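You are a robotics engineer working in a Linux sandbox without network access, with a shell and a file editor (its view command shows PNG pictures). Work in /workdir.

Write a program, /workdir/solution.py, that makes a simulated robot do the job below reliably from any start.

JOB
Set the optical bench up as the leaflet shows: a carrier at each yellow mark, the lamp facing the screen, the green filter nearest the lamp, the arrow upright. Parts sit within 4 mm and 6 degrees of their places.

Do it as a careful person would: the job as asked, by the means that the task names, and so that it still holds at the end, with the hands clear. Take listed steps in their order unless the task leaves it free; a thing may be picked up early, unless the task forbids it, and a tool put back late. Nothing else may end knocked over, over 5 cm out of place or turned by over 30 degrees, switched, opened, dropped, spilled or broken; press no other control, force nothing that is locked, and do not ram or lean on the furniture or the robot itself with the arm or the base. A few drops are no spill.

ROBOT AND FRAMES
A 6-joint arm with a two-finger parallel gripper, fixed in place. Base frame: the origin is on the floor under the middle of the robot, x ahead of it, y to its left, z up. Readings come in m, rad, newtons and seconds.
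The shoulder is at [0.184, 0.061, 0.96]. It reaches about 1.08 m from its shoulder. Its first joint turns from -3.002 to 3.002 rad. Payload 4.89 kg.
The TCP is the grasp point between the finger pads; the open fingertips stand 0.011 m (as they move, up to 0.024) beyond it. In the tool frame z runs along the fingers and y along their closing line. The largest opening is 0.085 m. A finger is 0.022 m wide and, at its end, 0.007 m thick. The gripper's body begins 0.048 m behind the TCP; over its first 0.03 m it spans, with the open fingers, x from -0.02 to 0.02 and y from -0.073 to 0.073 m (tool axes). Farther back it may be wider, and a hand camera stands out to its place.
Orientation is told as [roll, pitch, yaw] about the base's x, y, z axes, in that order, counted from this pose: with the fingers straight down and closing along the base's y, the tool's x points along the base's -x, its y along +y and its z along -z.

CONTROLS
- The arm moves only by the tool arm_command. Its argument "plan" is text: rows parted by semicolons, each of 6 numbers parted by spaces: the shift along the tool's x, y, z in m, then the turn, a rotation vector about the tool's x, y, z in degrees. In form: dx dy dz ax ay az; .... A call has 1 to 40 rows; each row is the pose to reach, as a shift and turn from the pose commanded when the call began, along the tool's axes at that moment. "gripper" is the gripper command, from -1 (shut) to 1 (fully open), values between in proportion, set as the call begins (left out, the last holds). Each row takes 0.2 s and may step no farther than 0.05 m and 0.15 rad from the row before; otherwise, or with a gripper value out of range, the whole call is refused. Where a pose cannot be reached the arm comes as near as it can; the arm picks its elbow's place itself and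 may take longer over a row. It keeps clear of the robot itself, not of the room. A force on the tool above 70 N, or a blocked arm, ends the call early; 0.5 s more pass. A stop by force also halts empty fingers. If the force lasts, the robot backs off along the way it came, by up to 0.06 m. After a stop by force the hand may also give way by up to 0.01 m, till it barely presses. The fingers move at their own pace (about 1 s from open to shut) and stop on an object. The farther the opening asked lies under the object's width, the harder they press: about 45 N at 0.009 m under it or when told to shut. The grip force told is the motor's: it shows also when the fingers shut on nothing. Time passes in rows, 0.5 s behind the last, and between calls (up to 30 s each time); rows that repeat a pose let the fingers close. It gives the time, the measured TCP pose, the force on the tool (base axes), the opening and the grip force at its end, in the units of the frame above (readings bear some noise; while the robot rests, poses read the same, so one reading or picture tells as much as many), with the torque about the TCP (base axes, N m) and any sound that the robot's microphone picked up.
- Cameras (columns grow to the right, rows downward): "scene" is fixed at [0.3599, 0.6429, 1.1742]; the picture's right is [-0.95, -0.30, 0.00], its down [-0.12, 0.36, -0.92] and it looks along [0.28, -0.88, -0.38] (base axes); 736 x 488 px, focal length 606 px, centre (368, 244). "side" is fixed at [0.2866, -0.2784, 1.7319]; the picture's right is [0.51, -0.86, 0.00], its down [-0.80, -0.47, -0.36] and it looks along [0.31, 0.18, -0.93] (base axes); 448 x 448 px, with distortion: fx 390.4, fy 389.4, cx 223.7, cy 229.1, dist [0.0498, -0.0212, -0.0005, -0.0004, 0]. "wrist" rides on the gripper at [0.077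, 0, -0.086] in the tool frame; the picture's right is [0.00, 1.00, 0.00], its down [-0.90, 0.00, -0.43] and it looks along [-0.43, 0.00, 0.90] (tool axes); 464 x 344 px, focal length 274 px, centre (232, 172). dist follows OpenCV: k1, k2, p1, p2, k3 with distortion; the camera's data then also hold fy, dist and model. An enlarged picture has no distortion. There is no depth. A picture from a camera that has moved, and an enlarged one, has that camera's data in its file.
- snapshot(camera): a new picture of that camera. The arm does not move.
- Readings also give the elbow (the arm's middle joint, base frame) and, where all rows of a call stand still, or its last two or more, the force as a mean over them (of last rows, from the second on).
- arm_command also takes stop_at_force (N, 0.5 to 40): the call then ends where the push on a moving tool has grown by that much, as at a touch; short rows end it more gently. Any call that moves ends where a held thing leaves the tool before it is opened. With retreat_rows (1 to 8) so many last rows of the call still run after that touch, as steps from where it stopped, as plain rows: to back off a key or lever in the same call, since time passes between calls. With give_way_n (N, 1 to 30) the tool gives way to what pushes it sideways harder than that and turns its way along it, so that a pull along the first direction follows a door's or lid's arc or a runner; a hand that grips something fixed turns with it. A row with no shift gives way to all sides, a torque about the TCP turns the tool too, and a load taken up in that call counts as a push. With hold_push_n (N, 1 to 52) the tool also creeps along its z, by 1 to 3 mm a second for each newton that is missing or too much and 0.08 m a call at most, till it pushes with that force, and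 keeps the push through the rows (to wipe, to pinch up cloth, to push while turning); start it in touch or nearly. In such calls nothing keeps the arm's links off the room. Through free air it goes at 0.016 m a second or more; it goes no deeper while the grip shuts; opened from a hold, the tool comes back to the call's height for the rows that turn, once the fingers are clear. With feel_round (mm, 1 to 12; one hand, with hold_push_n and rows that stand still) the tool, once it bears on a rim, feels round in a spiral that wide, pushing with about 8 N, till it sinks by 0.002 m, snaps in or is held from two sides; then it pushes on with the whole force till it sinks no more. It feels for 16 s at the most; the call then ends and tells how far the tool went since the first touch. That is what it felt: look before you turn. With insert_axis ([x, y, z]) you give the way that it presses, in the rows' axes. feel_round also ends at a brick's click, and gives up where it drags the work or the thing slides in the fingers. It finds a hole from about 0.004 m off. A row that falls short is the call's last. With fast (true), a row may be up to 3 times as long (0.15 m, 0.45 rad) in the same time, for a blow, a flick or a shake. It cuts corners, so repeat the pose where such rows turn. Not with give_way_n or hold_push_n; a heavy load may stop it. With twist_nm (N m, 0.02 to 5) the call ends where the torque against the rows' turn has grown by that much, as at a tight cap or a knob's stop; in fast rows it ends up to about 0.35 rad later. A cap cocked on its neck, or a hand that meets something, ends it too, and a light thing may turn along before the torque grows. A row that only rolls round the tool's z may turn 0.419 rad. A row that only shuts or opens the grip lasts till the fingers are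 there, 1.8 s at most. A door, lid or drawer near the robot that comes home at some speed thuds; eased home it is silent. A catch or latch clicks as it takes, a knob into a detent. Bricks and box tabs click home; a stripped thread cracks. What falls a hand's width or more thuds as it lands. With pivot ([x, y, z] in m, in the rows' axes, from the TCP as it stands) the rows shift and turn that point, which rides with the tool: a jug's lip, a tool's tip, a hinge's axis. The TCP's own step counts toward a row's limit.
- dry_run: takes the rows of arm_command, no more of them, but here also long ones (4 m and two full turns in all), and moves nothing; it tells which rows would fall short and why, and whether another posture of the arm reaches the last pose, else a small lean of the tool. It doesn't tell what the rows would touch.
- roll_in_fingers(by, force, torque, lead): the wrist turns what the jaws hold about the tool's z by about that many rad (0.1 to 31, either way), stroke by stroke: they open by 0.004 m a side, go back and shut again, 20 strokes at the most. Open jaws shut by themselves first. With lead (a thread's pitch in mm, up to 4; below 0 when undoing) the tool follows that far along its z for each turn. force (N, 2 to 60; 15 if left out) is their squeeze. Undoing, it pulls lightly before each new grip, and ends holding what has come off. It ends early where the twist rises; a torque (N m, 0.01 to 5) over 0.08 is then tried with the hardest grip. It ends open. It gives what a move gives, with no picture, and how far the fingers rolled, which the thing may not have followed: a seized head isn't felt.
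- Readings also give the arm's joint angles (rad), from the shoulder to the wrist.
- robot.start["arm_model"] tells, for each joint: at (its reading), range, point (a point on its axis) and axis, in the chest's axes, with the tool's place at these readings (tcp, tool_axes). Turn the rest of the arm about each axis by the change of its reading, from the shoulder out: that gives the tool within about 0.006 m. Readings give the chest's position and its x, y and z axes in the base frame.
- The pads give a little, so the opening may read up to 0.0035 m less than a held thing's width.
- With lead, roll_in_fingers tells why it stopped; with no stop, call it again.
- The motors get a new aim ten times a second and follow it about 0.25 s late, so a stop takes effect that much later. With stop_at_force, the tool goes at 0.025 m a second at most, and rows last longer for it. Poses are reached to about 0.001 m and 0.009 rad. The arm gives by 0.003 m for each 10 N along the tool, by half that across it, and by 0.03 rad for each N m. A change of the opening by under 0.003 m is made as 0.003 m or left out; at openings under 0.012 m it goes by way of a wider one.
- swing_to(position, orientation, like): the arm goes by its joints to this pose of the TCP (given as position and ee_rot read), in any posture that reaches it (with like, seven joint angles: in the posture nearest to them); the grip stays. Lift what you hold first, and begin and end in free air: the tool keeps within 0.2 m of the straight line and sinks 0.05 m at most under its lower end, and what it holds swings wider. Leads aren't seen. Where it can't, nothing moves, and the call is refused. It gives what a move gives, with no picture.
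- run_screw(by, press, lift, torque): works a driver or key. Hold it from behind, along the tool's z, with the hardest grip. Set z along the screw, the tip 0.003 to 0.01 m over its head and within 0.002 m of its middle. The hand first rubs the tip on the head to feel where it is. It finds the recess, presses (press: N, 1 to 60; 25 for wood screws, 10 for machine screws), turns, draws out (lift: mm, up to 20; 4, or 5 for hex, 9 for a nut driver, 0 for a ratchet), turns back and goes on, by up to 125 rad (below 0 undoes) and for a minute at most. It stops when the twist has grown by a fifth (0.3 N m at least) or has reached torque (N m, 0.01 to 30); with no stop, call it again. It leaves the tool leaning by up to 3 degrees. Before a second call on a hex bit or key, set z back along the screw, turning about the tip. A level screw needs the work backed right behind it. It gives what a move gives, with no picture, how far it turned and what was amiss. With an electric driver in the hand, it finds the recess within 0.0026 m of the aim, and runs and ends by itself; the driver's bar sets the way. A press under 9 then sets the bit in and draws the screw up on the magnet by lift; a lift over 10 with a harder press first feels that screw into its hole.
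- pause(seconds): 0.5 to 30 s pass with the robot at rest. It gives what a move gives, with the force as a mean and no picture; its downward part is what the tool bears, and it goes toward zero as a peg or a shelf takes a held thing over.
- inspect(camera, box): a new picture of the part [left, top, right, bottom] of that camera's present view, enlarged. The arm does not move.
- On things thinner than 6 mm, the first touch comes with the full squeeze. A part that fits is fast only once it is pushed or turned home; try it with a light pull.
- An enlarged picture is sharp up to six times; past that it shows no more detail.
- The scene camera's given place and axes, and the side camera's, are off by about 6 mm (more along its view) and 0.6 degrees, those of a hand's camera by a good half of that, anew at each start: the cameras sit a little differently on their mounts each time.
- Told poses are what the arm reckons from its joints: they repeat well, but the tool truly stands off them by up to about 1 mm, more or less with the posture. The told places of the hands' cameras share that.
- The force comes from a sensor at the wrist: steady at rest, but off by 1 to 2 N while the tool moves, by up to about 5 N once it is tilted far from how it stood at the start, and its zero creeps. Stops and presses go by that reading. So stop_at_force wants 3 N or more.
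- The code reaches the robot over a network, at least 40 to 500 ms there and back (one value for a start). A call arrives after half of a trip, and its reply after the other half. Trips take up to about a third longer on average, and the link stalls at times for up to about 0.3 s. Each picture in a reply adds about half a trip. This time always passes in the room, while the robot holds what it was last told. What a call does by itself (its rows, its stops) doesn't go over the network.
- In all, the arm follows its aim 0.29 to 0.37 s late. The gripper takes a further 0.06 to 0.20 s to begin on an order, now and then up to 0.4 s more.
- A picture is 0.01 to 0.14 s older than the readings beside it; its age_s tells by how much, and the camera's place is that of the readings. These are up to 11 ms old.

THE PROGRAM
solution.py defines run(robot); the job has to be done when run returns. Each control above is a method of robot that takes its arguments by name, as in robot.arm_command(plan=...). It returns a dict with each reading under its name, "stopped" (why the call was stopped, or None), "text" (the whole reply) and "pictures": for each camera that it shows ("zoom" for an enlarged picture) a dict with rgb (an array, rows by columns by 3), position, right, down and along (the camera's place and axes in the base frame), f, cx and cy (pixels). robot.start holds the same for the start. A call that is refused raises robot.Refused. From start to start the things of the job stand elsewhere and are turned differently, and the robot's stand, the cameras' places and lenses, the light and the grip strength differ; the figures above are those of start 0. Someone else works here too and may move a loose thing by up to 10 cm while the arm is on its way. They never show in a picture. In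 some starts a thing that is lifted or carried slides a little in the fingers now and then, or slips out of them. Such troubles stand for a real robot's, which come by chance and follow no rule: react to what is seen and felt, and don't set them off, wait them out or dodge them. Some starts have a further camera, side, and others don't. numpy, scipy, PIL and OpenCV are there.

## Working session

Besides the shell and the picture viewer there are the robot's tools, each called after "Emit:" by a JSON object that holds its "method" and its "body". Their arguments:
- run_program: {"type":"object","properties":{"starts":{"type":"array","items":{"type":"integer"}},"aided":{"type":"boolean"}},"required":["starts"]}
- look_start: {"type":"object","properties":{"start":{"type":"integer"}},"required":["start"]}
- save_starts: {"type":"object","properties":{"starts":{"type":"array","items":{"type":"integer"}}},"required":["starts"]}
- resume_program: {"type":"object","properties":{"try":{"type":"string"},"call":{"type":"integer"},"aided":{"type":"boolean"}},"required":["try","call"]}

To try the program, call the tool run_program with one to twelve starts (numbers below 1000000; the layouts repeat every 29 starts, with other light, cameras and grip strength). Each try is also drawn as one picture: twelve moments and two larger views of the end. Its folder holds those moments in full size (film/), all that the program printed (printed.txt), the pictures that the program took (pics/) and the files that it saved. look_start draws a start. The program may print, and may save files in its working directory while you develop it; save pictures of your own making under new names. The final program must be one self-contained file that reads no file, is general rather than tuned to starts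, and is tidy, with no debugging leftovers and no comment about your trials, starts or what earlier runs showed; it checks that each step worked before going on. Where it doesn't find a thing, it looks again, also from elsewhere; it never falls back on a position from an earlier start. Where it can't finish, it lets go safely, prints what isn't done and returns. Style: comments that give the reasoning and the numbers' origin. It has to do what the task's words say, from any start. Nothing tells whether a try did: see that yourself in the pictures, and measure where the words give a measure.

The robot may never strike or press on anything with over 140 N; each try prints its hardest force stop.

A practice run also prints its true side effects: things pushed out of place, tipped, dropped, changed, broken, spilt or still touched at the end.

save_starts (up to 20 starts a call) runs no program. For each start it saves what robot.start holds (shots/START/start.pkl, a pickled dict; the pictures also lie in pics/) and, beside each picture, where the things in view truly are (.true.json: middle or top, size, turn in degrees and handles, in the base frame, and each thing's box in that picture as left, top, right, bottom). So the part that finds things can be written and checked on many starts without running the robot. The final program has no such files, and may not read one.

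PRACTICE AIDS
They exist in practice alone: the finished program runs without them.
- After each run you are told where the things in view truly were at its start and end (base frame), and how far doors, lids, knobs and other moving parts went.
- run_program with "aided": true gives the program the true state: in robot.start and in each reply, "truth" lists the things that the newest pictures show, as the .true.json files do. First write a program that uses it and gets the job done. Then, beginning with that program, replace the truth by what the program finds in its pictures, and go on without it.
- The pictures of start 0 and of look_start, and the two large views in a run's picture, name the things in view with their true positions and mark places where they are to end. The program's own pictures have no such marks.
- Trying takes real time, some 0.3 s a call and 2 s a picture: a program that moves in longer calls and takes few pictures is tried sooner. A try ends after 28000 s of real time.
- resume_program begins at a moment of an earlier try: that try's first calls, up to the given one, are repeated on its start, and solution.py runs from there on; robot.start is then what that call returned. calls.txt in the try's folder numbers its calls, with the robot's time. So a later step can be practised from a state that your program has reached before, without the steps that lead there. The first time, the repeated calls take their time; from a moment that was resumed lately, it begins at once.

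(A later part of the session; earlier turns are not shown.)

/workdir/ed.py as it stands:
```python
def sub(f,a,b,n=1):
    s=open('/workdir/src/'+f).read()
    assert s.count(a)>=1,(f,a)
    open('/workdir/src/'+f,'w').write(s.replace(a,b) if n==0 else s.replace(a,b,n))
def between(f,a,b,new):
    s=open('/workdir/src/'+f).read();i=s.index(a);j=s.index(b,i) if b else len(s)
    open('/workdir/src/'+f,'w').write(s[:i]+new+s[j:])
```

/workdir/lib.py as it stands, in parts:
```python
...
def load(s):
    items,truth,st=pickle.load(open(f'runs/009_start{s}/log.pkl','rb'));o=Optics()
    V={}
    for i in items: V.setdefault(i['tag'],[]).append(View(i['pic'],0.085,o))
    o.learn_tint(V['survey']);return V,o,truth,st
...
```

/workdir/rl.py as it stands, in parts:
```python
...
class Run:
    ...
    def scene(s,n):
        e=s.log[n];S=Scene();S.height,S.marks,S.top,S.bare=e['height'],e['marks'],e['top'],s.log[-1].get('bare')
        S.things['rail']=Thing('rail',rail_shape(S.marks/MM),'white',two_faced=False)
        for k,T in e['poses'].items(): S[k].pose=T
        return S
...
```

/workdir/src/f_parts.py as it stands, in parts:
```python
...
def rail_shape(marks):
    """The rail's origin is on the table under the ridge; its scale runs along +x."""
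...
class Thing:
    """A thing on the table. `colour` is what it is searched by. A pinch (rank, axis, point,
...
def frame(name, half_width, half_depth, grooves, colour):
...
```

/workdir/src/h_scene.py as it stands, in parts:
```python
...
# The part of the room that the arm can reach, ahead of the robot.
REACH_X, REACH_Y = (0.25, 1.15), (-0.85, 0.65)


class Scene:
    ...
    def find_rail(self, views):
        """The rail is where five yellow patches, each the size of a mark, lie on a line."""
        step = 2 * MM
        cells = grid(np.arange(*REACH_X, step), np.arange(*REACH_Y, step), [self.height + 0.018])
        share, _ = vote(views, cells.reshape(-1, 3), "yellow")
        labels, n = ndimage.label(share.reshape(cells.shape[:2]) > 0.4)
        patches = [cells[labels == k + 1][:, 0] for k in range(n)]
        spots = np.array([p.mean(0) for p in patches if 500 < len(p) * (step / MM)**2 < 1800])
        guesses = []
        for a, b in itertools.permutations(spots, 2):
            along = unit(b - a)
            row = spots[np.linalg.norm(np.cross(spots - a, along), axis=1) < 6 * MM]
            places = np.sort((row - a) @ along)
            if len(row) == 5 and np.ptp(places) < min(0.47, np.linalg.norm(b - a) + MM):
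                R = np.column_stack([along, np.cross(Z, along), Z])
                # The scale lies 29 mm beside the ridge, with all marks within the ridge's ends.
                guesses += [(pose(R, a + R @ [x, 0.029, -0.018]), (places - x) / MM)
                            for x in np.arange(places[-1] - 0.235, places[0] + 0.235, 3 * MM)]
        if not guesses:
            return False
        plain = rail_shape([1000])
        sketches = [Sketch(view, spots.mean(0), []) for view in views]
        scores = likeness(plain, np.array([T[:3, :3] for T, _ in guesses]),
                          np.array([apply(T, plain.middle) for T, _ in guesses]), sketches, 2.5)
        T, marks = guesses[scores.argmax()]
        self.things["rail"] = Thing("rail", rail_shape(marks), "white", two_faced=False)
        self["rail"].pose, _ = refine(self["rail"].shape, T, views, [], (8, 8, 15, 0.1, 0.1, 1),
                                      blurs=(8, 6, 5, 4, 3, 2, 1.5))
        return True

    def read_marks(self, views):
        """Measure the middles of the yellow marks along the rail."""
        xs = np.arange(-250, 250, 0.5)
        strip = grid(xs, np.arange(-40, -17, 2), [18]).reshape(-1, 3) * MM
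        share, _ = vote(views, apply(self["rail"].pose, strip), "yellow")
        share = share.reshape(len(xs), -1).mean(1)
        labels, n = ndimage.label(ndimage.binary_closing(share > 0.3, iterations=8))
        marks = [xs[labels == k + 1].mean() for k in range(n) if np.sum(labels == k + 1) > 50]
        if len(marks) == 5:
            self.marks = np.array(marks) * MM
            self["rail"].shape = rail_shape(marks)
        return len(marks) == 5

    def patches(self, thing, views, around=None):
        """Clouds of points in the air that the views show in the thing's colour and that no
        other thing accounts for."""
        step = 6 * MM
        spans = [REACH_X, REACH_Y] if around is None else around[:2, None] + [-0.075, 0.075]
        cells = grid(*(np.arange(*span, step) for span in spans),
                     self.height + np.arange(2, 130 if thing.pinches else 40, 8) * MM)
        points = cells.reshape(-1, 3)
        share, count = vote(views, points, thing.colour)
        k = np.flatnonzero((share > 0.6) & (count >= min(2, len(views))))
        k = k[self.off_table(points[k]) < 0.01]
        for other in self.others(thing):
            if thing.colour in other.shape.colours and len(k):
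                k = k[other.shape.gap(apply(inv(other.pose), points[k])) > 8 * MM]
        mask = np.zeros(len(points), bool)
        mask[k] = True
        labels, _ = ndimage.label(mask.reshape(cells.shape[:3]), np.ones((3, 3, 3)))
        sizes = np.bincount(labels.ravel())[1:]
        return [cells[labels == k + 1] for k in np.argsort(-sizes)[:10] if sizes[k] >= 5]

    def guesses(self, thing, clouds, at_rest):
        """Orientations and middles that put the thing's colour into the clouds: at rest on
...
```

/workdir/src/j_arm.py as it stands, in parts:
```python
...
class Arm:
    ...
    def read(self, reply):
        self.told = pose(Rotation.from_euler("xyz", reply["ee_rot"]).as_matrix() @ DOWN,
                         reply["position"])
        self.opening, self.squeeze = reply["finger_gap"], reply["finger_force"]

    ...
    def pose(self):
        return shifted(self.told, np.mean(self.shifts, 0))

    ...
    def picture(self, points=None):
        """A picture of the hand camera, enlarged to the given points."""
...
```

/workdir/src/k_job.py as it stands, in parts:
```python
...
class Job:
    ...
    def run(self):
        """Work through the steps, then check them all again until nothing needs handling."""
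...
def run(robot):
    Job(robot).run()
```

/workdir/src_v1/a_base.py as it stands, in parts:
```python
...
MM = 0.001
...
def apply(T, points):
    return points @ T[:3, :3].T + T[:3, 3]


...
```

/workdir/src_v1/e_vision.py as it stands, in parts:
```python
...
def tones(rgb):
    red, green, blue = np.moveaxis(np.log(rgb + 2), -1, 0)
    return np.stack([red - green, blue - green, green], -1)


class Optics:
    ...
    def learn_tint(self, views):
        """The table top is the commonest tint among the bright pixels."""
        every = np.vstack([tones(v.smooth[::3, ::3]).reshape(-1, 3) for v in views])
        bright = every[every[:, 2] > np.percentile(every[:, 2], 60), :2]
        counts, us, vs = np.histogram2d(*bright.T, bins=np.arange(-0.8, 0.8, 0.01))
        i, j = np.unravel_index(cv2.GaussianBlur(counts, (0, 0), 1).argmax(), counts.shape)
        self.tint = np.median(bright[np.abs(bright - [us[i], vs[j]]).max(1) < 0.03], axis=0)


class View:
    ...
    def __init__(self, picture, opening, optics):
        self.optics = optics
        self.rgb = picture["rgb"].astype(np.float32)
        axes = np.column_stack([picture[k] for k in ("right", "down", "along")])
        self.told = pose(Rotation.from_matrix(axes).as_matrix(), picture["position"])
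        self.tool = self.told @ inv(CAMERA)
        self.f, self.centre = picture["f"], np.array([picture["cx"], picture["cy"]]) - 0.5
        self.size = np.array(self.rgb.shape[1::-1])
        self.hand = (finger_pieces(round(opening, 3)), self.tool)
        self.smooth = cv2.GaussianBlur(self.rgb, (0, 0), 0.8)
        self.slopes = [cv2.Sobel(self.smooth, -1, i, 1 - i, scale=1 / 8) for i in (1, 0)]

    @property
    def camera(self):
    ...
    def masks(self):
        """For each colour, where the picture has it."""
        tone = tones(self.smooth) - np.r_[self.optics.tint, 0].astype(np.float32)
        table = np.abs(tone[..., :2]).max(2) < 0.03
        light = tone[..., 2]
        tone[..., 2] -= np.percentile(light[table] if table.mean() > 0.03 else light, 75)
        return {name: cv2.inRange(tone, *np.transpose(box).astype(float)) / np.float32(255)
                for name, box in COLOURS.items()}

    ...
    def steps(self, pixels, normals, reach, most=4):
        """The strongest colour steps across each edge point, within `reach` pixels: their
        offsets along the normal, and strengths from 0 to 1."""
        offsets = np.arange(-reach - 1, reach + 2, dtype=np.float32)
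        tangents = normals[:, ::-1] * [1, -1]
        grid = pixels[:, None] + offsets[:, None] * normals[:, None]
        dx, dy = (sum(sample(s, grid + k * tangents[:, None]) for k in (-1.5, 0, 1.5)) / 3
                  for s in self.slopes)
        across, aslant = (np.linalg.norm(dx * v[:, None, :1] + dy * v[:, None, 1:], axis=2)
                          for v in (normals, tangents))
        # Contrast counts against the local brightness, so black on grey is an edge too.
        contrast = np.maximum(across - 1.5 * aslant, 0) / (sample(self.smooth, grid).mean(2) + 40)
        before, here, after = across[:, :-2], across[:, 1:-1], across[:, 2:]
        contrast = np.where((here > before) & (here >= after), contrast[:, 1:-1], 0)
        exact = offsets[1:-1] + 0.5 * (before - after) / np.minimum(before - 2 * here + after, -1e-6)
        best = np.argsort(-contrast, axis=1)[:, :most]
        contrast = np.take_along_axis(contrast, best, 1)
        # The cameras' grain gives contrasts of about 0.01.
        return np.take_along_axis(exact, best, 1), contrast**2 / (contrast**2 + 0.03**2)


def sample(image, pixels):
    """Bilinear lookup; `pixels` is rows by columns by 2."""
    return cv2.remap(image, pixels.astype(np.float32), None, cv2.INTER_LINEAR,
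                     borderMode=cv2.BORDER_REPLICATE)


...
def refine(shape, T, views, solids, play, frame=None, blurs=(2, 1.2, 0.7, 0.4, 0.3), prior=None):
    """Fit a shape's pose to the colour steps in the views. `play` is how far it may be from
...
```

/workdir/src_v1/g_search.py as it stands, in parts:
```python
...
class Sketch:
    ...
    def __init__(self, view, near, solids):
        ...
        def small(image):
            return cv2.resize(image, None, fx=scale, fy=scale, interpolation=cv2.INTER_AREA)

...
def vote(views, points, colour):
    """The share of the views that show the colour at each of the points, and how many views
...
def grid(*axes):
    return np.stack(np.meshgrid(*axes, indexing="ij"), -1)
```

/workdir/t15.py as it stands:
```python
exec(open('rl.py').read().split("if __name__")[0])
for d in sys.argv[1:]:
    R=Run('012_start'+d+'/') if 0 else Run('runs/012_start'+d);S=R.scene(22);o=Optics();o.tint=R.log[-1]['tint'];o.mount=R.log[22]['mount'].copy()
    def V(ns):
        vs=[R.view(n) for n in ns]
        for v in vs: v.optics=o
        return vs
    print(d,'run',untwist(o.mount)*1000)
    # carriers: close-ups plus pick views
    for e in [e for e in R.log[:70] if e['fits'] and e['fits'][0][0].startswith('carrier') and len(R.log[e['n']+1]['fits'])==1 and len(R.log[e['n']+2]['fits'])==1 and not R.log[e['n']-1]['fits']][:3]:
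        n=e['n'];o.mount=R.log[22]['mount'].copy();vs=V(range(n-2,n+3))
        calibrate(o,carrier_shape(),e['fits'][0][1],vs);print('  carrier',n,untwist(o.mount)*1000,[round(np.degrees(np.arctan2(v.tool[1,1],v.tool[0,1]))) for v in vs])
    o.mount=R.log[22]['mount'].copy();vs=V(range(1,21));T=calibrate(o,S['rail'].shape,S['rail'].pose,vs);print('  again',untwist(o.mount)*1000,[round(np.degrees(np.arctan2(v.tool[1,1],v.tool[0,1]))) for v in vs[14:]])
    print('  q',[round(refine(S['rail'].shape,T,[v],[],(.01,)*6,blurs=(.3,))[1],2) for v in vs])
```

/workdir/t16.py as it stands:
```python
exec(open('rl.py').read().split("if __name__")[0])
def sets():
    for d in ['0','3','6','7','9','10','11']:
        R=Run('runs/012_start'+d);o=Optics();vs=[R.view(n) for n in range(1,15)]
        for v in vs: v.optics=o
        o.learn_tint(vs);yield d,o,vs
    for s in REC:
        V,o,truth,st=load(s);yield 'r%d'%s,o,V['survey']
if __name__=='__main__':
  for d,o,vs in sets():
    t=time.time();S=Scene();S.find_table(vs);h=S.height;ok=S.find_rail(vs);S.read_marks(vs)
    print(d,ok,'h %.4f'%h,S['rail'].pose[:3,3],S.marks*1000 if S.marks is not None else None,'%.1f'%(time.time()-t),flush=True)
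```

```bash
cd /workdir; cp -r src src_v2; cat > /tmp/e.py <<'E'
exec(open('/workdir/ed.py').read())
between('h_scene.py','        T, marks = guesses[scores.argmax()]','    def patches(','''        T, marks = guesses[scores.argmax()]
        rail = self.things["rail"] = Thing("rail", rail_shape(marks), "white", two_faced=False)
        rail.pose, _ = refine(rail.shape, T, views, [], (8, 8, 15, 0.1, 0.1, 1),
                              blurs=(8, 6, 5, 4, 3, 2))
        # Its long edges say nothing of where it ends: there the dark feet stick out beside
        # the plate, and the table begins.
        feet = self.along_rail(views, (34, 38, 42), 10, "dark")
        table = self.along_rail(views, (-30, -15, 0, 15), 14, "table")

        def endings(middle):
            out = np.abs(RAIL_X - middle)
            return ((feet - table)[(out > 222) & (out < 248)].mean()
                    + (table - feet)[(out > 258) & (out < 284)].mean())

        rail.pose = rail.pose @ pose(p=max(np.arange(-70, 70), key=endings) * MM * X)
        if not self.read_marks(views):
            return False
        rail.pose, _ = refine(rail.shape, rail.pose, views, [], (8, 8, 8, 0.1, 0.1, 1),
                              blurs=(4, 3, 2, 1.5))
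        return True

    def along_rail(self, views, ys, z, colour):
        """How much of a colour shows at each RAIL_X, on a strip given in the rail's frame."""
        strip = apply(self["rail"].pose, grid(RAIL_X, ys, [z]).reshape(-1, 3) * MM)
        return vote(views, strip, colour)[0].reshape(len(RAIL_X), -1).mean(1)

    def read_marks(self, views):
        """Measure the middles of the yellow marks along the rail."""
        yellow = self.along_rail(views, np.arange(-40, -17, 2), 18, "yellow") > 0.3
        labels, n = ndimage.label(ndimage.binary_closing(yellow, iterations=8) & (abs(RAIL_X) < 250))
        runs = [RAIL_X[labels == k + 1] for k in range(n)]
        marks = [run.mean() for run in runs if np.ptp(run) > 25]
        if len(marks) == 5:
            self.marks = np.array(marks) * MM
            self["rail"].shape = rail_shape(marks)
        return len(marks) == 5

''')
sub('h_scene.py','''REACH_X, REACH_Y = (0.25, 1.15), (-0.85, 0.65)
''','''REACH_X, REACH_Y = (0.25, 1.15), (-0.85, 0.65)
RAIL_X = np.arange(-360, 360, 0.5)      # mm along the rail, to well beyond its ends
''')
# memory
sub('e_vision.py','''        self.rgb = picture["rgb"].astype(np.float32)
''','''        self.rgb = picture["rgb"]
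''')
sub('e_vision.py','''        self.smooth = cv2.GaussianBlur(self.rgb, (0, 0), 0.8)
        self.slopes = [cv2.Sobel(self.smooth, -1, i, 1 - i, scale=1 / 8) for i in (1, 0)]

''','''        smooth = self.smooth()
        self.brightness = smooth.mean(2)
        self.slopes = [cv2.Sobel(smooth, -1, i, 1 - i, scale=1 / 8) for i in (1, 0)]

    def smooth(self):
        return cv2.GaussianBlur(np.float32(self.rgb), (0, 0), 0.8)

''')
sub('e_vision.py','tones(v.smooth[::3, ::3])','tones(v.smooth()[::3, ::3])')
sub('e_vision.py','tones(self.smooth) -','tones(self.smooth()) -')
sub('e_vision.py','''.astype(float)) / np.float32(255)''','''.astype(float)) > 0''')
sub('e_vision.py','(sample(self.smooth, grid).mean(2) + 40)','(sample(self.brightness, grid) + 40)')
sub('g_search.py','''            return cv2.resize(image, None, fx=scale, fy=scale, interpolation=cv2.INTER_AREA)''','''            return cv2.resize(np.float32(image), None, fx=scale, fy=scale,
                              interpolation=cv2.INTER_AREA)''')
E
python3 /tmp/e.py; python3 t16.py
```

```text
0 True h 0.7430 [ 0.6909 -0.15    0.7365] [-200.5  -120.25  -40.25   29.5   180.  ] 6.2
3 True h 0.7540 [ 0.6474 -0.1455  0.7462] [-198.25 -118.25  -39.25   30.25  178.75] 4.0
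6 True h 0.7400 [ 0.7478 -0.0518  0.7334] [-200.5  -120.25  -40.     30.5   181.  ] 5.0
7 True h 0.7460 [ 0.6422 -0.1323  0.7388] [-200.5  -120.25  -39.75   30.75  181.  ] 4.6
9 True h 0.7570 [ 0.6476 -0.0619  0.7467] [-197.   -117.25  -37.     32.25  180.25] 7.5
10 True h 0.7540 [ 0.653  -0.1346  0.7442] [-201.75 -121.5   -40.5    29.5   180.75] 4.3
11 True h 0.7460 [ 0.7085 -0.1468  0.7378] [-201.5  -120.25  -40.     30.5   181.5 ] 4.7
r30 True h 0.7600 [ 0.6377 -0.1785  0.7555] [-198.5  -119.5   -41.25   28.25  177.  ] 3.0
r2 True h 0.7520 [ 0.58   -0.077   0.7388] [-200.   -120.    -40.25   31.    180.  ] 2.7
r33 True h 0.7540 [ 0.6981 -0.1862  0.7495] [-198.5  -119.    -40.75   28.25  177.25] 2.8
r6 True h 0.7430 [ 0.752  -0.0511  0.7318] [-200.5  -119.75  -39.25   31.5   183.  ] 2.8
r41 True h 0.7570 [ 0.7579 -0.1371  0.7422] [-200.   -119.75  -39.75   29.75  180.  ] 2.7
r15 True h 0.7480 [ 0.654  -0.1622  0.7445] [-199.5  -119.75  -40.25   29.75  179.  ] 2.7
r46 True h 0.7570 [ 0.6521 -0.1772  0.7448] [-201.5  -121.5   -40.75   29.75  179.75] 3.8
r23 True h 0.7480 [ 0.7995 -0.2211  0.745 ] [-199.25 -119.75  -41.     28.75  177.75] 3.5
r55 True h 0.7430 [ 0.7799 -0.2846  0.7351] [-200.75 -120.25  -40.25   30.    180.75] 2.9
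r27 True h 0.7430 [ 0.7061 -0.1007  0.7343] [-199.75 -119.5   -38.5    31.25  181.75] 2.8
r48 True h 0.7600 [ 0.7428 -0.0241  0.7473] [-198.  -119.   -39.5   30.   178. ] 2.7
r0 True h 0.7460 [ 0.692  -0.1501  0.7359] [-201.5  -121.    -40.5    29.25  180.25] 2.7
```

```bash
cd /workdir; python3 t15.py 7 0 2>&1 | cut -c1-220; python3 rl.py runs/012_start7 15r 16r 17r 18r 19r 20r
```

```text
7 run [ 2.5499 -2.0661 -1.2247  4.0188 -0.0282 -4.1587]
  carrier 23 [ 1.4838 -1.6667 -1.2768  4.6615 -1.9527 -3.2663] [50, 62, 83, 96, 95]
  carrier 31 [ -0.0397  -3.3179  -1.9141  -5.6049   5.102  -10.4422] [74, 62, 41, 95, 95]
  carrier 55 [-0.0955 -0.4887 -1.9739  3.598   0.6834  3.6025] [80, 91, 68, 67, 67]
  again [ 2.572  -2.0898 -1.2219  4.0395 -0.0639 -4.1519] [82, 93, 96, 99, 110, 96]
  q [0.4, 0.49, 0.5, 0.5, 0.44, 0.38, 0.39, 0.55, 0.75, 0.73, 0.69, 0.67, 0.59, 0.37, 0.38, 0.74, 0.74, 0.73, 0.72, 0.6]
0 run [-2.7512  1.2126 -3.5987  0.2197  6.1811  4.7131]
  carrier 23 [-1.5315 -0.0334 -3.1645 -4.4208  2.9331  3.5913] [75, 63, 87, -15, -15]
  carrier 45 [-2.0818  0.1706 -3.173  -3.2398  5.0711  2.3001] [75, 96, 63, -15, -15]
  carrier 56 [-3.1062  1.8876 -3.2813  5.3589  8.7413  3.9136] [58, 64, 64, -31, -31]
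  again [-2.5706  1.0957 -3.2549  0.3202  5.8624  4.6114] [81, 95, 90, 94, 98, 101]
  q [0.49, 0.54, 0.53, 0.54, 0.46, 0.41, 0.41, 0.6, 0.71, 0.8, 0.74, 0.77, 0.72, 0.55, 0.39, 0.7, 0.62, 0.71, 0.71, 0.8]
```

View /tmp/a.png

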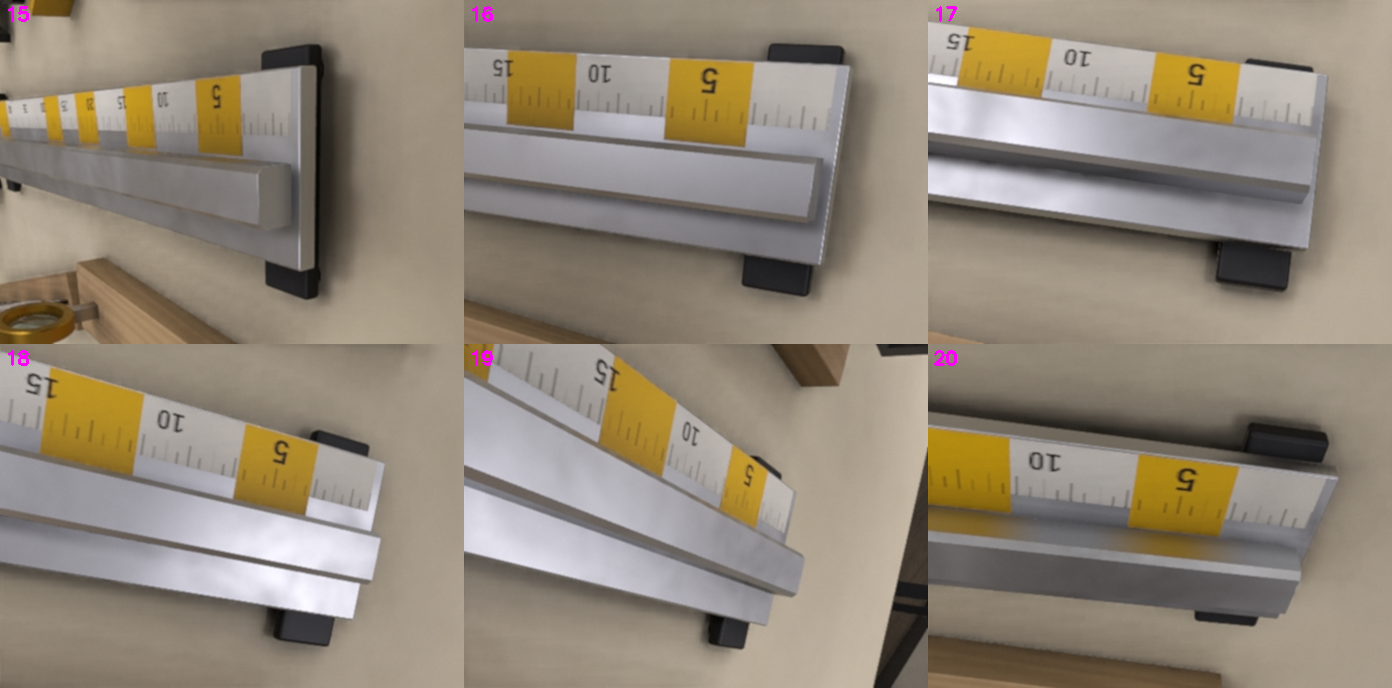

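```bash
cd /workdir; sed -n 412,440p runs/012_start0/printed.txt | cut -c1-150; sed -n 275,296p runs/012_start11/printed.txt | cut -c1-150;  sed -n 400,418p runs/012_start3/printed.txt | cut -c1-150
```

```text
1683.7| 239    fit wide frame v293 q 0.77 d [-0. -0.  0.] [-0.  -0.1 -0. ]
1683.7| 239   mis 0.15 [ 0.3 -0.2  0.4] [-0.2 -0.   0.9]
1683.7| 239 == filter
1697.0| 241   find filter v296 0.33 ([0.6914, -0.0187, 0.8522], 0)
1697.0| 241    fit filter v296 q 0.79 d [-0.  0. -0.] [ 0.  0. -0.]
1697.0| 241   mis 0.12 [ 0.2 -0.5 -0.3] [-0.3 -0.1  0.1]
1697.0| 241 == arrow
1707.3| 242   find arrow v299 0.17 ([0.6914, -0.0372, 0.8517], 0)
1776.5| 253   find arrow v316 0.26 ([0.6915, -0.0372, 0.8523], 1)
1801.9| 254   find arrow v319 0.19 ([0.6913, -0.0374, 0.8519], 0)
1867.9| 265   find arrow v336 0.28 ([0.6913, -0.0374, 0.8523], 0)
1889.9| 266   find arrow v339 0.22 ([0.6914, -0.0375, 0.8518], 1)
1956.0| 275   find arrow v356 0.27 ([0.6914, -0.0373, 0.8526], 1)
1974.5| 276   find arrow v359 0.22 ([0.6912, -0.0373, 0.8518], 0)
2040.9| 288   find arrow v376 0.28 ([0.6916, -0.0368, 0.8529], 1)
2066.2| 290   find arrow v379 0.24 ([0.6915, -0.037, 0.852], 1)
2142.4| 302   find arrow v396 0.25 ([0.6911, -0.0374, 0.8529], 0)
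2165.1| 303   find arrow v399 0.18 ([0.6914, -0.0376, 0.8519], 0)
arrow: the arrow is not to be found
2217.3| 313   find arrow v413 0.21 ([0.6914, -0.0374, 0.8527], 1)
2241.2| 315   find arrow v416 0.24 ([0.6912, -0.0374, 0.8518], 0)
2307.8| 325   find arrow v433 0.26 ([0.6914, -0.0368, 0.8527], 1)
2329.3| 326   find arrow v436 0.25 ([0.6915, -0.0368, 0.8519], 1)
2329.3| 326    fit arrow v436 q 0.80 d [-0.   0.   0.1] [0.1 0.  0.1]
2329.3| 326   mis 0.23 [-0.  -1.3 -0.6] [-1.2 -0.1  0.1]
2329.3| 326 == aperture
2341.5| 328   find aperture v439 0.32 ([0.6912, -0.1085, 0.8524], 0)
2341.5| 328    fit aperture v439 q 0.72 d [ 0.   0.1 -0.1] [ 0.3 -0.1 -0.1]
2341.5| 328   mis 0.19 [-0.2  0.9 -0.1] [ 0.3  0.  -0.1]
 914.4| 173    held v169 q 0.82 [1.2 0.9 1.4] [ 0.  -2.1 -0.2] 
 914.4| 173    fit double frame v169 q 0.79 d [ 0.8 -0.   0.1] [ 0.9 -0.2  0.3]
 917.2| 174    held v170 q 0.82 [1.2 0.8 1.4] [-0.  -2.1 -0.3] 
 917.2| 174    fit double frame v170 q 0.83 d [ 0.3 -0.1  0. ] [ 0.1 -0.1  0.1]
 917.2| 174    settle [-0.1  0.1  0.2] [-0.2 -0.3  0. ]
 923.7| 174    in, short 0.1 [-0.9, 0.7, 4.6]
 925.6| 174    jaws 66.0 -> 65.7 0N [-0.5, 1.2, 0.3]
 937.5| 175   find arrow v173 0.29 ([0.7076, 0.0192, 0.7412], 90)
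 937.5| 175    fit arrow v173 q 0.77 d [-0.1 -0.  -0. ] [-0.1  0.   0.6]
 945.3| 175   find arrow v176 0.22 ([0.7038, 0.0194, 0.7429], 82)
1006.9| 183   find arrow v193 0.25 ([0.7045, -0.0307, 0.8529], 3)
1023.8| 185   find arrow v196 0.18 ([0.7046, -0.0302, 0.8528], 2)
1082.0| 194   find arrow v213 0.16 ([0.6223, 0.4928, 0.7495], 86)
1106.3| 195   find arrow v216 0.14 ([0.6792, 0.4939, 0.7451], 90)
1165.8| 207   find arrow v233 0.17 ([0.9216, 0.4926, 0.7502], 91)
1191.1| 209   find arrow v236 0.15 ([0.891, 0.4852, 0.7631], 149)
1250.8| 219   find arrow v253 0.18 ([0.7042, -0.0304, 0.8524], 3)
1274.7| 221   find arrow v256 0.21 ([0.7079, 0.021, 0.7415], 90)
arrow: the arrow is not to be found
1323.4| 228   find arrow v270 0.24 ([0.7852, 0.4577, 0.7707], 24)
1342.5| 229   find arrow v273 0.17 ([0.7607, 0.4944, 0.7431], 90)
1398.3| 239   find arrow v290 0.15 ([0.9346, 0.4946, 0.7451], 91)
1685.4| 262   find filter v324 0.34 ([0.6544, -0.0135, 0.8525], 0)
1685.4| 262    fit filter v324 q 0.87 d [-0.  0. -0.] [0.1 0.1 0. ]
1685.4| 262   mis 0.16 [-0.5 -0.4 -0. ] [-0.  -0.1 -0.1]
1685.4| 262 == arrow
1696.3| 264   find arrow v327 0.41 ([0.6532, -0.0991, 0.7418], 87)
1696.3| 264    fit arrow v327 q 0.84 d [-0.   0.1 -0. ] [-0.   1.9  0. ]
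1706.7| 265   find arrow v330 0.22 ([0.6541, -0.0979, 0.7517], 83)
1767.8| 276   find arrow v347 0.18 ([0.6542, -0.0315, 0.8527], 1)
1789.9| 278   find arrow v350 0.43 ([0.6533, -0.1001, 0.7417], 87)
1789.9| 278    fit arrow v350 q 0.86 d [-0.   0.2 -0.1] [ 0.   1.9 -0. ]
1800.1| 279   find arrow v353 0.18 ([0.6523, -0.1035, 0.7433], 88)
1861.2| 289   find arrow v370 0.22 ([0.6542, -0.0315, 0.8525], 0)
1891.0| 290   find arrow v373 0.40 ([0.6534, -0.1005, 0.7419], 87)
1891.0| 290    fit arrow v373 q 0.84 d [-0.  -0.1  0. ] [0.1 2.  0. ]
1899.6| 292   find arrow v376 0.17 ([0.6516, -0.1037, 0.7428], 89)
arrow: the arrow is not to be found
1949.0| 300   find arrow v390 0.16 ([0.6518, -0.031, 0.8552], 89)
1975.0| 302   find arrow v393 0.20 ([0.6538, -0.0314, 0.853], 1)
2034.2| 312   find arrow v410 0.20 ([0.6544, -0.0312, 0.8523], 1)
```

```bash
cd /workdir; python3 rl.py runs/012_start0 297r 298r 299r 317r 318r 319r
```

```text
(no output)
```

View /tmp/a.png

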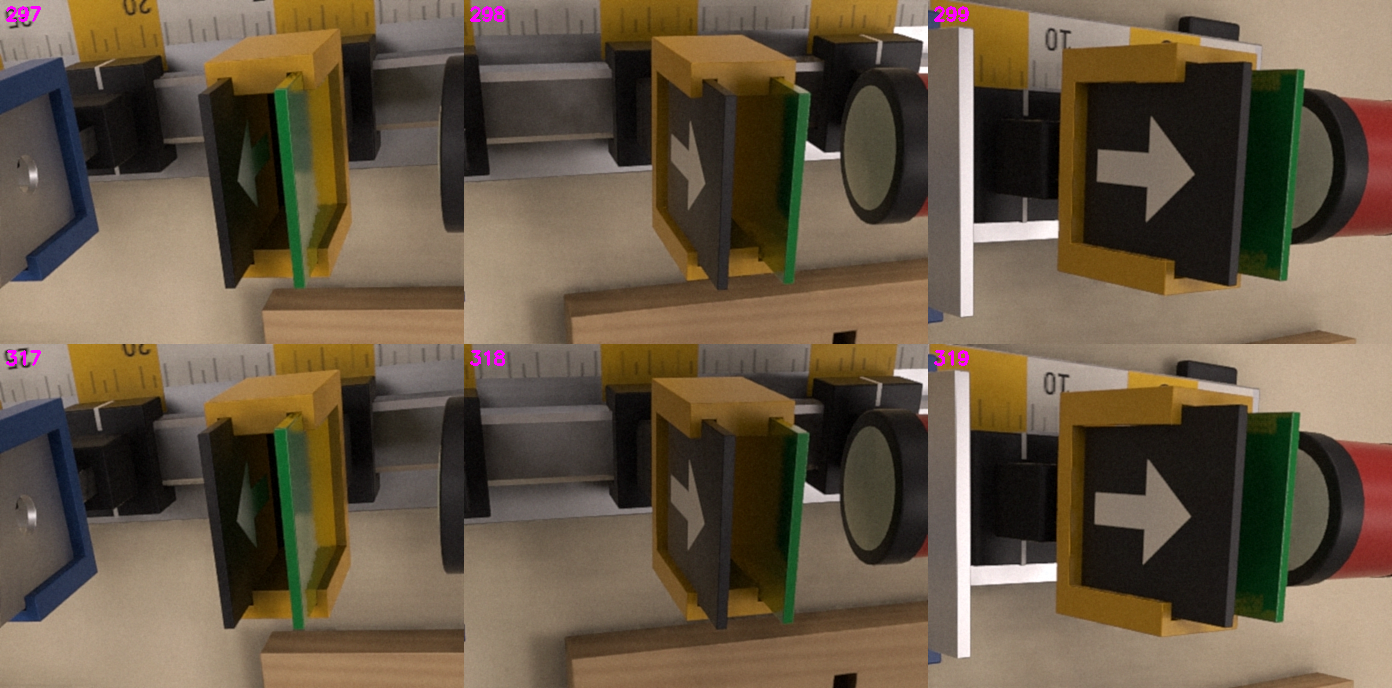

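```bash
cd /workdir; sed -n 98,110p runs/012_start6/printed.txt | cut -c1-150; sed -n 208,240p runs/012_start6/printed.txt | cut -c1-150; grep -n "no free way" runs/012_start6/printed.txt | head -3; grep -n "lens" runs/012_start6/printed.txt | grep -v "no grip" | tail -22 | cut -c1-150
```

```text
 367.8| 135   mis 0.17 [ 0.4 -0.5  0. ] [-0.   0.1 -0. ]
 367.8| 135 == carrier 5
 382.9| 135   find carrier 5 v67 0.58 ([0.6265, -0.3909, 0.7628], 0)
 382.9| 135    fit carrier 5 v67 q 0.71 d [ 0.   0.  -0.1] [ 0.  -0.   0.3]
 382.9| 135   plan 0.7 rank 0.6 w 22 lean 0 0 room 0.008 0.008 direct
 388.5| 136    fit carrier 5 v68 q 0.00 d [-0. -0.  0.] [-0. -0.  0.]
carrier 5: the carrier 5 is no longer where it was
 402.1| 136   find carrier 5 v71 0.52 ([0.6259, -0.4594, 0.7625], 0)
 402.1| 137    fit carrier 5 v71 q 0.68 d [-0.2  0.1  0.1] [ 0.4 -0.2  0.2]
 415.3| 137   find carrier 5 v74 0.58 ([0.6256, -0.4591, 0.7627], 0)
 415.3| 137    fit carrier 5 v74 q 0.73 d [-0.   0.1 -0.1] [-0.1  0.   0.2]
 415.3| 137   plan 0.7 rank 0.6 w 22 lean 0 0 room 0.008 0.008 direct
 420.7| 137    fit carrier 5 v75 q 0.89 d [-0.3 -0.6 -0. ] [-0.   0.2 -0.1]
 835.3| 175    fit single frame v134 q 0.78 d [ 0.1  0.  -0. ] [ 0. -0. -0.]
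 835.3| 175   mis 0.51 [ 1.8  1.2 -0.2] [ 0.2 -0.1 -0.3]
 835.3| 175 == lens
 845.0| 176   find lens v135 0.46 ([1.0697, 0.3945, 0.7823], 101)
 845.0| 176    fit lens v135 q 0.76 d [-3.  -0.9  1.8] [1.5 0.2 2.6]
 848.6| 176   find lens v136 0.47 ([1.0753, 0.3853, 0.78], 67)
 848.6| 176    fit lens v136 q 0.79 d [-1.4 -0.1  0.8] [-0.6  0.  -0.9]
 848.6| 176 == carrier 4
 865.8| 177   find carrier 4 v139 0.61 ([0.7459, -0.0804, 0.785], 1)
 865.8| 177    fit carrier 4 v139 q 0.80 d [-0.1  0.   0. ] [0.  0.2 0.1]
 865.8| 177   mis 0.24 [ 0.6 -0.3  0.5] [ 0.7  0.  -0.2]
 865.8| 180   NO PLAN
lens: no grip on the lens is free
 879.1| 181   find lens v140 0.46 ([1.0762, 0.3706, 0.78], 60)
 879.1| 181    fit lens v140 q 0.77 d [ 0.2 -0.1 -0.1] [-0.  0. -0.]
 879.1| 181 == carrier 4
 896.8| 182   find carrier 4 v143 0.61 ([0.746, -0.0803, 0.7846], 0)
 896.8| 182    fit carrier 4 v143 q 0.81 d [ 0.1 -0.  -0. ] [-0.  -0.3  0. ]
 896.8| 182   mis 0.25 [ 0.6 -0.9  0. ] [-0.3  0.1 -0.7]
 896.8| 184   plan 8.5 rank 1.8 w 56 lean 52 8 room 0.008 0.008 direct
 912.6| 185    fit lens v144 q 0.05 d [ 0.3 -0.   0.3] [ 0.  -0.1  0. ]
lens: the lens is no longer where it was
 915.7| 185   find lens v145 0.45 ([1.0768, 0.3693, 0.7783], 58)
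 915.7| 185    fit lens v145 q 0.67 d [ 0.6  0.5 -0.8] [0.  0.5 0.1]
 915.7| 185 == carrier 4
 932.5| 186   find carrier 4 v148 0.56 ([0.7458, -0.0803, 0.785], 0)
 932.5| 186    fit carrier 4 v148 q 0.82 d [-0.1  0.   0. ] [0. 0. 0.]
 932.5| 186   mis 0.23 [ 0.7 -0.5  0.4] [-0.  -0.  -0.5]
 932.5| 190   NO PLAN
lens: no grip on the lens is free
 947.8| 190   find lens v149 0.45 ([1.0777, 0.3702, 0.777], 58)
 947.8| 190    fit lens v149 q 0.67 d [ 0.5  0.3 -0.5] [0.1 0.3 0.1]
 947.8| 190 == carrier 4
354:arrow: no free way
355:arrow: no free way
356:arrow: no free way
231: 915.7| 185    fit lens v145 q 0.67 d [ 0.6  0.5 -0.8] [0.  0.5 0.1]
238: 947.8| 190   find lens v149 0.45 ([1.0777, 0.3702, 0.777], 58)
239: 947.8| 190    fit lens v149 q 0.67 d [ 0.5  0.3 -0.5] [0.1 0.3 0.1]
246: 977.0| 194   find lens v153 0.45 ([1.0783, 0.3698, 0.7764], 58)
247: 977.0| 194    fit lens v153 q 0.68 d [ 0.1 -1.1 -0. ] [0.7 0.  1.2]
254:1004.8| 197   find lens v157 0.46 ([1.0786, 0.3684, 0.7762], 58)
255:1004.8| 197    fit lens v157 q 0.69 d [ 0.6 -0.3 -0.8] [0.5 0.5 0.7]
262:1033.2| 200   find lens v161 0.45 ([1.0792, 0.3665, 0.7763], 58)
263:1033.2| 200    fit lens v161 q 0.67 d [ 0.1 -0.2 -0.4] [-0.1  0.3 -0.2]
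270:1061.8| 204   find lens v165 0.45 ([1.0789, 0.365, 0.7769], 58)
271:1061.8| 204    fit lens v165 q 0.68 d [-0.1 -0.  -0.5] [-0.1  0.7 -0.3]
278:1090.8| 207   find lens v169 0.44 ([1.0788, 0.3644, 0.7763], 58)
279:1090.8| 207    fit lens v169 q 0.67 d [ 0.5 -0.4 -0.7] [0.  0.5 0.1]
384:1619.8| 247   gone lens
387:1619.8| 263   find lens v261 0.56 ([0.8447, 0.1033, 0.7925], 6)
522:5705.9| 786 == lens
523:5716.7| 787   find lens v1108 0.75 ([0.8445, 0.1035, 0.7927], 6)
524:5716.7| 787    fit lens v1108 q 0.79 d [-0.  -0.   0.1] [ 0.  -0.1  0. ]
530:5739.8| 789    fit lens v1112 q 0.86 d [-0.3 -0.2  0. ] [ 0.1 -0.   0. ]
531:5744.0| 789    fit lens v1113 q 0.86 d [-0.1 -0.4  0.1] [ 0. -0. -0.]
542:5789.7| 795   find lens v1119 0.60 ([0.7462, -0.0799, 0.8314], 0)
543:5789.7| 795    fit lens v1119 q 0.80 d [ 0.  0. -0.] [0.  0.  0.1]
```

View /workdir/runs/012_start6/film.png

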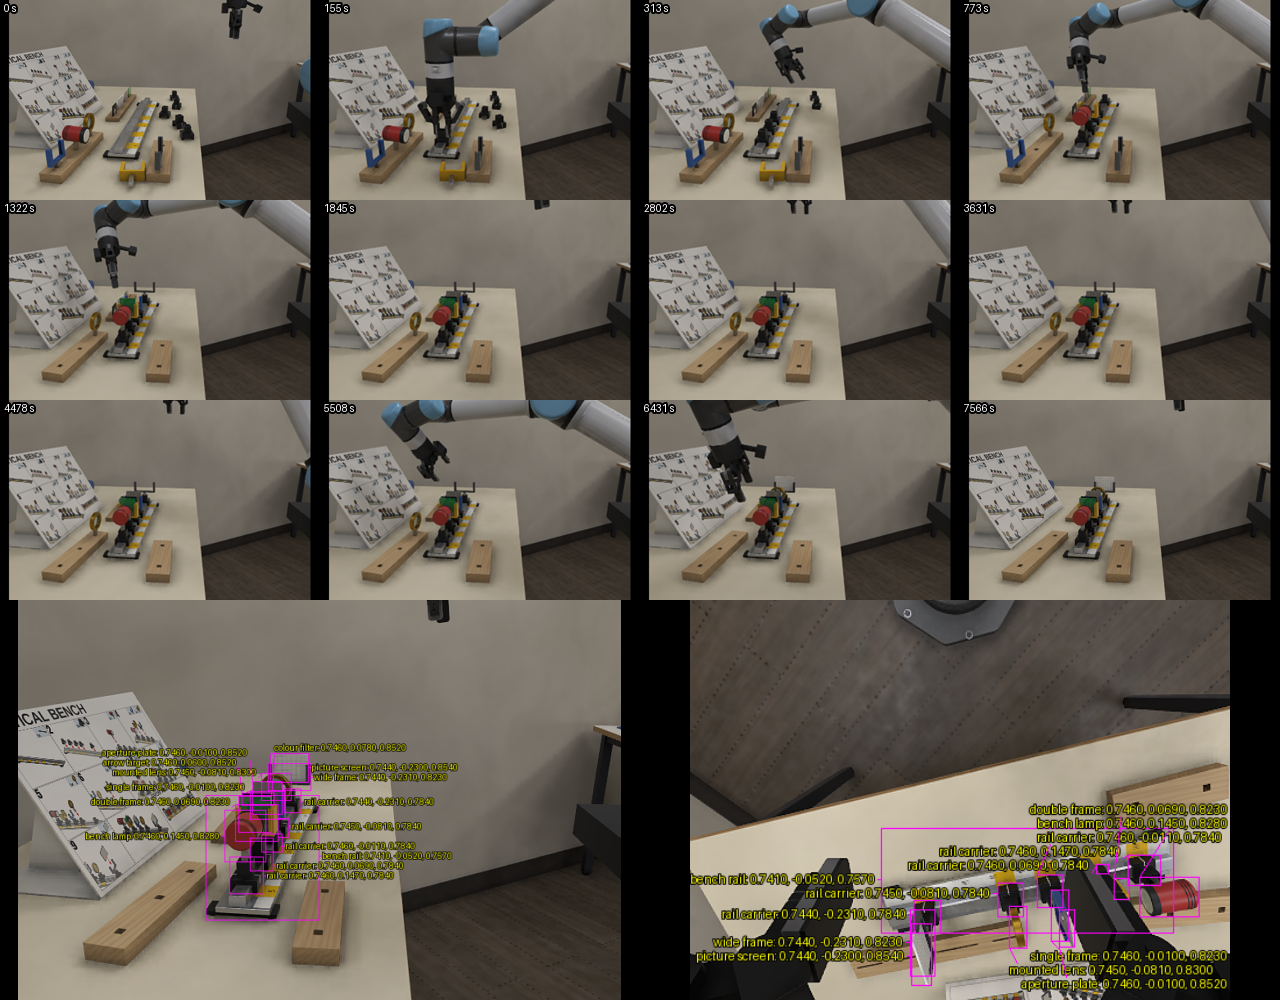

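```bash
cd /workdir; head -21 runs/012_start6/printed.txt | cut -c1-120; python3 rl.py runs/012_start6 135 135r 136r 13r 14r 1r
```

```text
  52.3|  46    fit rail v14 q 0.56 d [ 1.3 -0.1 -6.5] [ 0.1 -0.   0. ]
  52.3|  49   find leaflet v14 0.27 ([1.0172, -0.1508, 0.8654], 0)
  75.7|  58   find rack v14 0.54 ([0.8439, -0.2401, 0.7491], 0)
  75.7|  61   find long holder v14 0.26 ([0.8668, 0.1903, 0.7527], 0)
  75.7|  63   find short holder v14 0.47 ([0.6312, 0.2067, 0.7525], 0)
  75.7|  65   find arrow v14 0.57 ([0.8444, -0.1052, 0.7717], 2)
  75.7|  70   find screen v14 0.35 ([0.8436, -0.1999, 0.7743], 1)
  75.7|  72   find filter v14 0.51 ([0.8442, -0.3753, 0.7716], 2)
  75.7|  77   find aperture v14 0.25 ([0.8423, -0.2954, 0.7713], 1)
  75.7|  81   find single frame v14 0.42 ([0.8753, 0.2928, 0.7842], 2)
  75.7|  88   find lens v14 0.36 ([1.1123, 0.3891, 0.7545], 71)
  75.7|  94   find double frame v14 0.45 ([0.6902, 0.2928, 0.7552], 90)
  75.7|  99   find lamp v14 0.51 ([0.8647, 0.2003, 0.7893], 3)
  75.7| 101   find wide frame v14 0.65 ([0.6301, 0.2629, 0.7845], 0)
  75.7| 105   find carrier 1 v14 0.45 ([0.5908, -0.0506, 0.7625], 1)
  75.7| 109   find carrier 2 v14 0.44 ([0.6263, -0.3901, 0.7622], 1)
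  75.7| 113   find carrier 3 v14 0.43 ([0.5632, 0.041, 0.7623], 1)
  75.7| 117   find carrier 4 v14 0.42 ([0.6513, -0.1462, 0.7614], 2)
  75.7| 121   find carrier 5 v14 0.40 ([0.6085, -0.2614, 0.7619], 1)
  75.7| 121 mount [-0.  -2.4 -6.5 -4.8  2.   1.8] marks [-200.   -120.    -40.     30.25  180.  ] h 0.7408
  75.7| 121 == carrier 1
```

View /tmp/a.png

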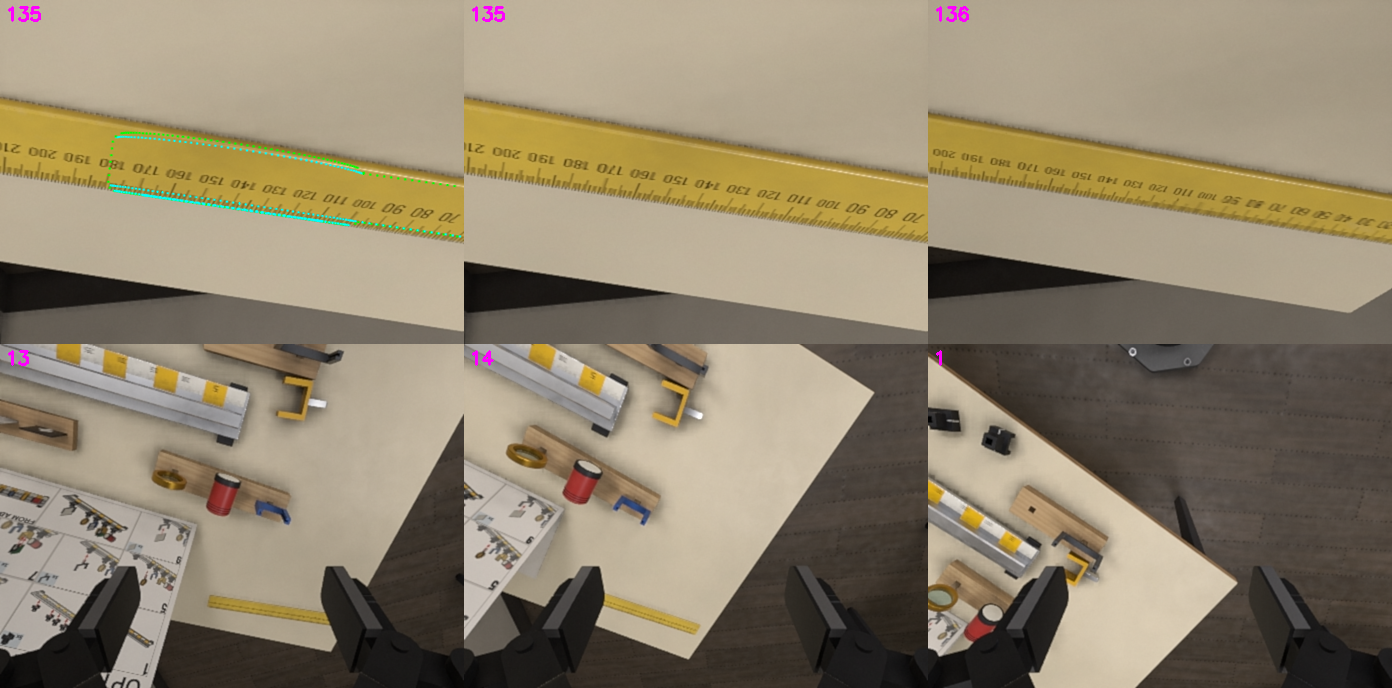

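```bash
cd /workdir; ls shots | tr '\n' ' '; python3 - <<'E'
import json,glob,collections
for s in range(29):
    names={}
    for f in glob.glob(f'/workdir/shots/{s}/pics/*.true.json')+glob.glob(f'/workdir/shots/{s}/*.true.json'):
        d=json.load(open(f))
        d=d if isinstance(d,list) else d.get('things',d)
        for t in d:
            n=t['name']
            if not any(k in n for k in ['carrier','frame','lens','lamp','filter','arrow','aperture','screen','bench rail']):
                names[n,tuple(round(x,2) for x in t.get('middle',t.get('top',[0,0,0])))]=t.get('size')
    print(s,[(k[0],k[1][:2]) for k in names if not any(x in k[0] for x in ['rack','holder','leaflet','table','block'])])
print(names)
E
```

```text
0 1 10 11 12 13 14 15 16 17 18 19 2 20 21 22 23 24 25 26 27 28 3 4 5 6 7 8 9 0 []
1 []
2 []
3 []
4 []
5 []
6 []
7 []
8 []
9 []
10 []
11 []
12 []
13 []
14 []
15 []
16 []
17 []
18 []
19 []
20 []
21 []
22 []
23 []
24 []
25 []
26 []
27 []
28 []
{('post holder', (0, 0, 0)): [0.18, 0.056, 0.024]}
```

```bash
cd /workdir; ls shots/1 shots/1/pics; python3 - <<'E'
import cv2,glob,numpy as np
ims=[]
for s in range(29):
    f=glob.glob(f'/workdir/shots/{s}/pics/*scene.png')[0]
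    i=cv2.resize(cv2.imread(f),(400,265),interpolation=cv2.INTER_AREA);cv2.putText(i,str(s),(5,20),0,0.6,(255,0,255),2);ims.append(i)
ims+=[ims[0]*0]*3
for k in (0,1):
    cv2.imwrite(f'/tmp/m{k}.png',np.vstack([np.hstack(ims[16*k+i:16*k+i+4]) for i in range(0,16,4)]))
E
```

```text
shots/1:
pics
start.pkl

shots/1/pics:
000_scene.json
000_scene.png
000_scene.true.json
000_side.json
000_side.png
000_side.true.json
000_wrist.json
000_wrist.png
000_wrist.true.json
```

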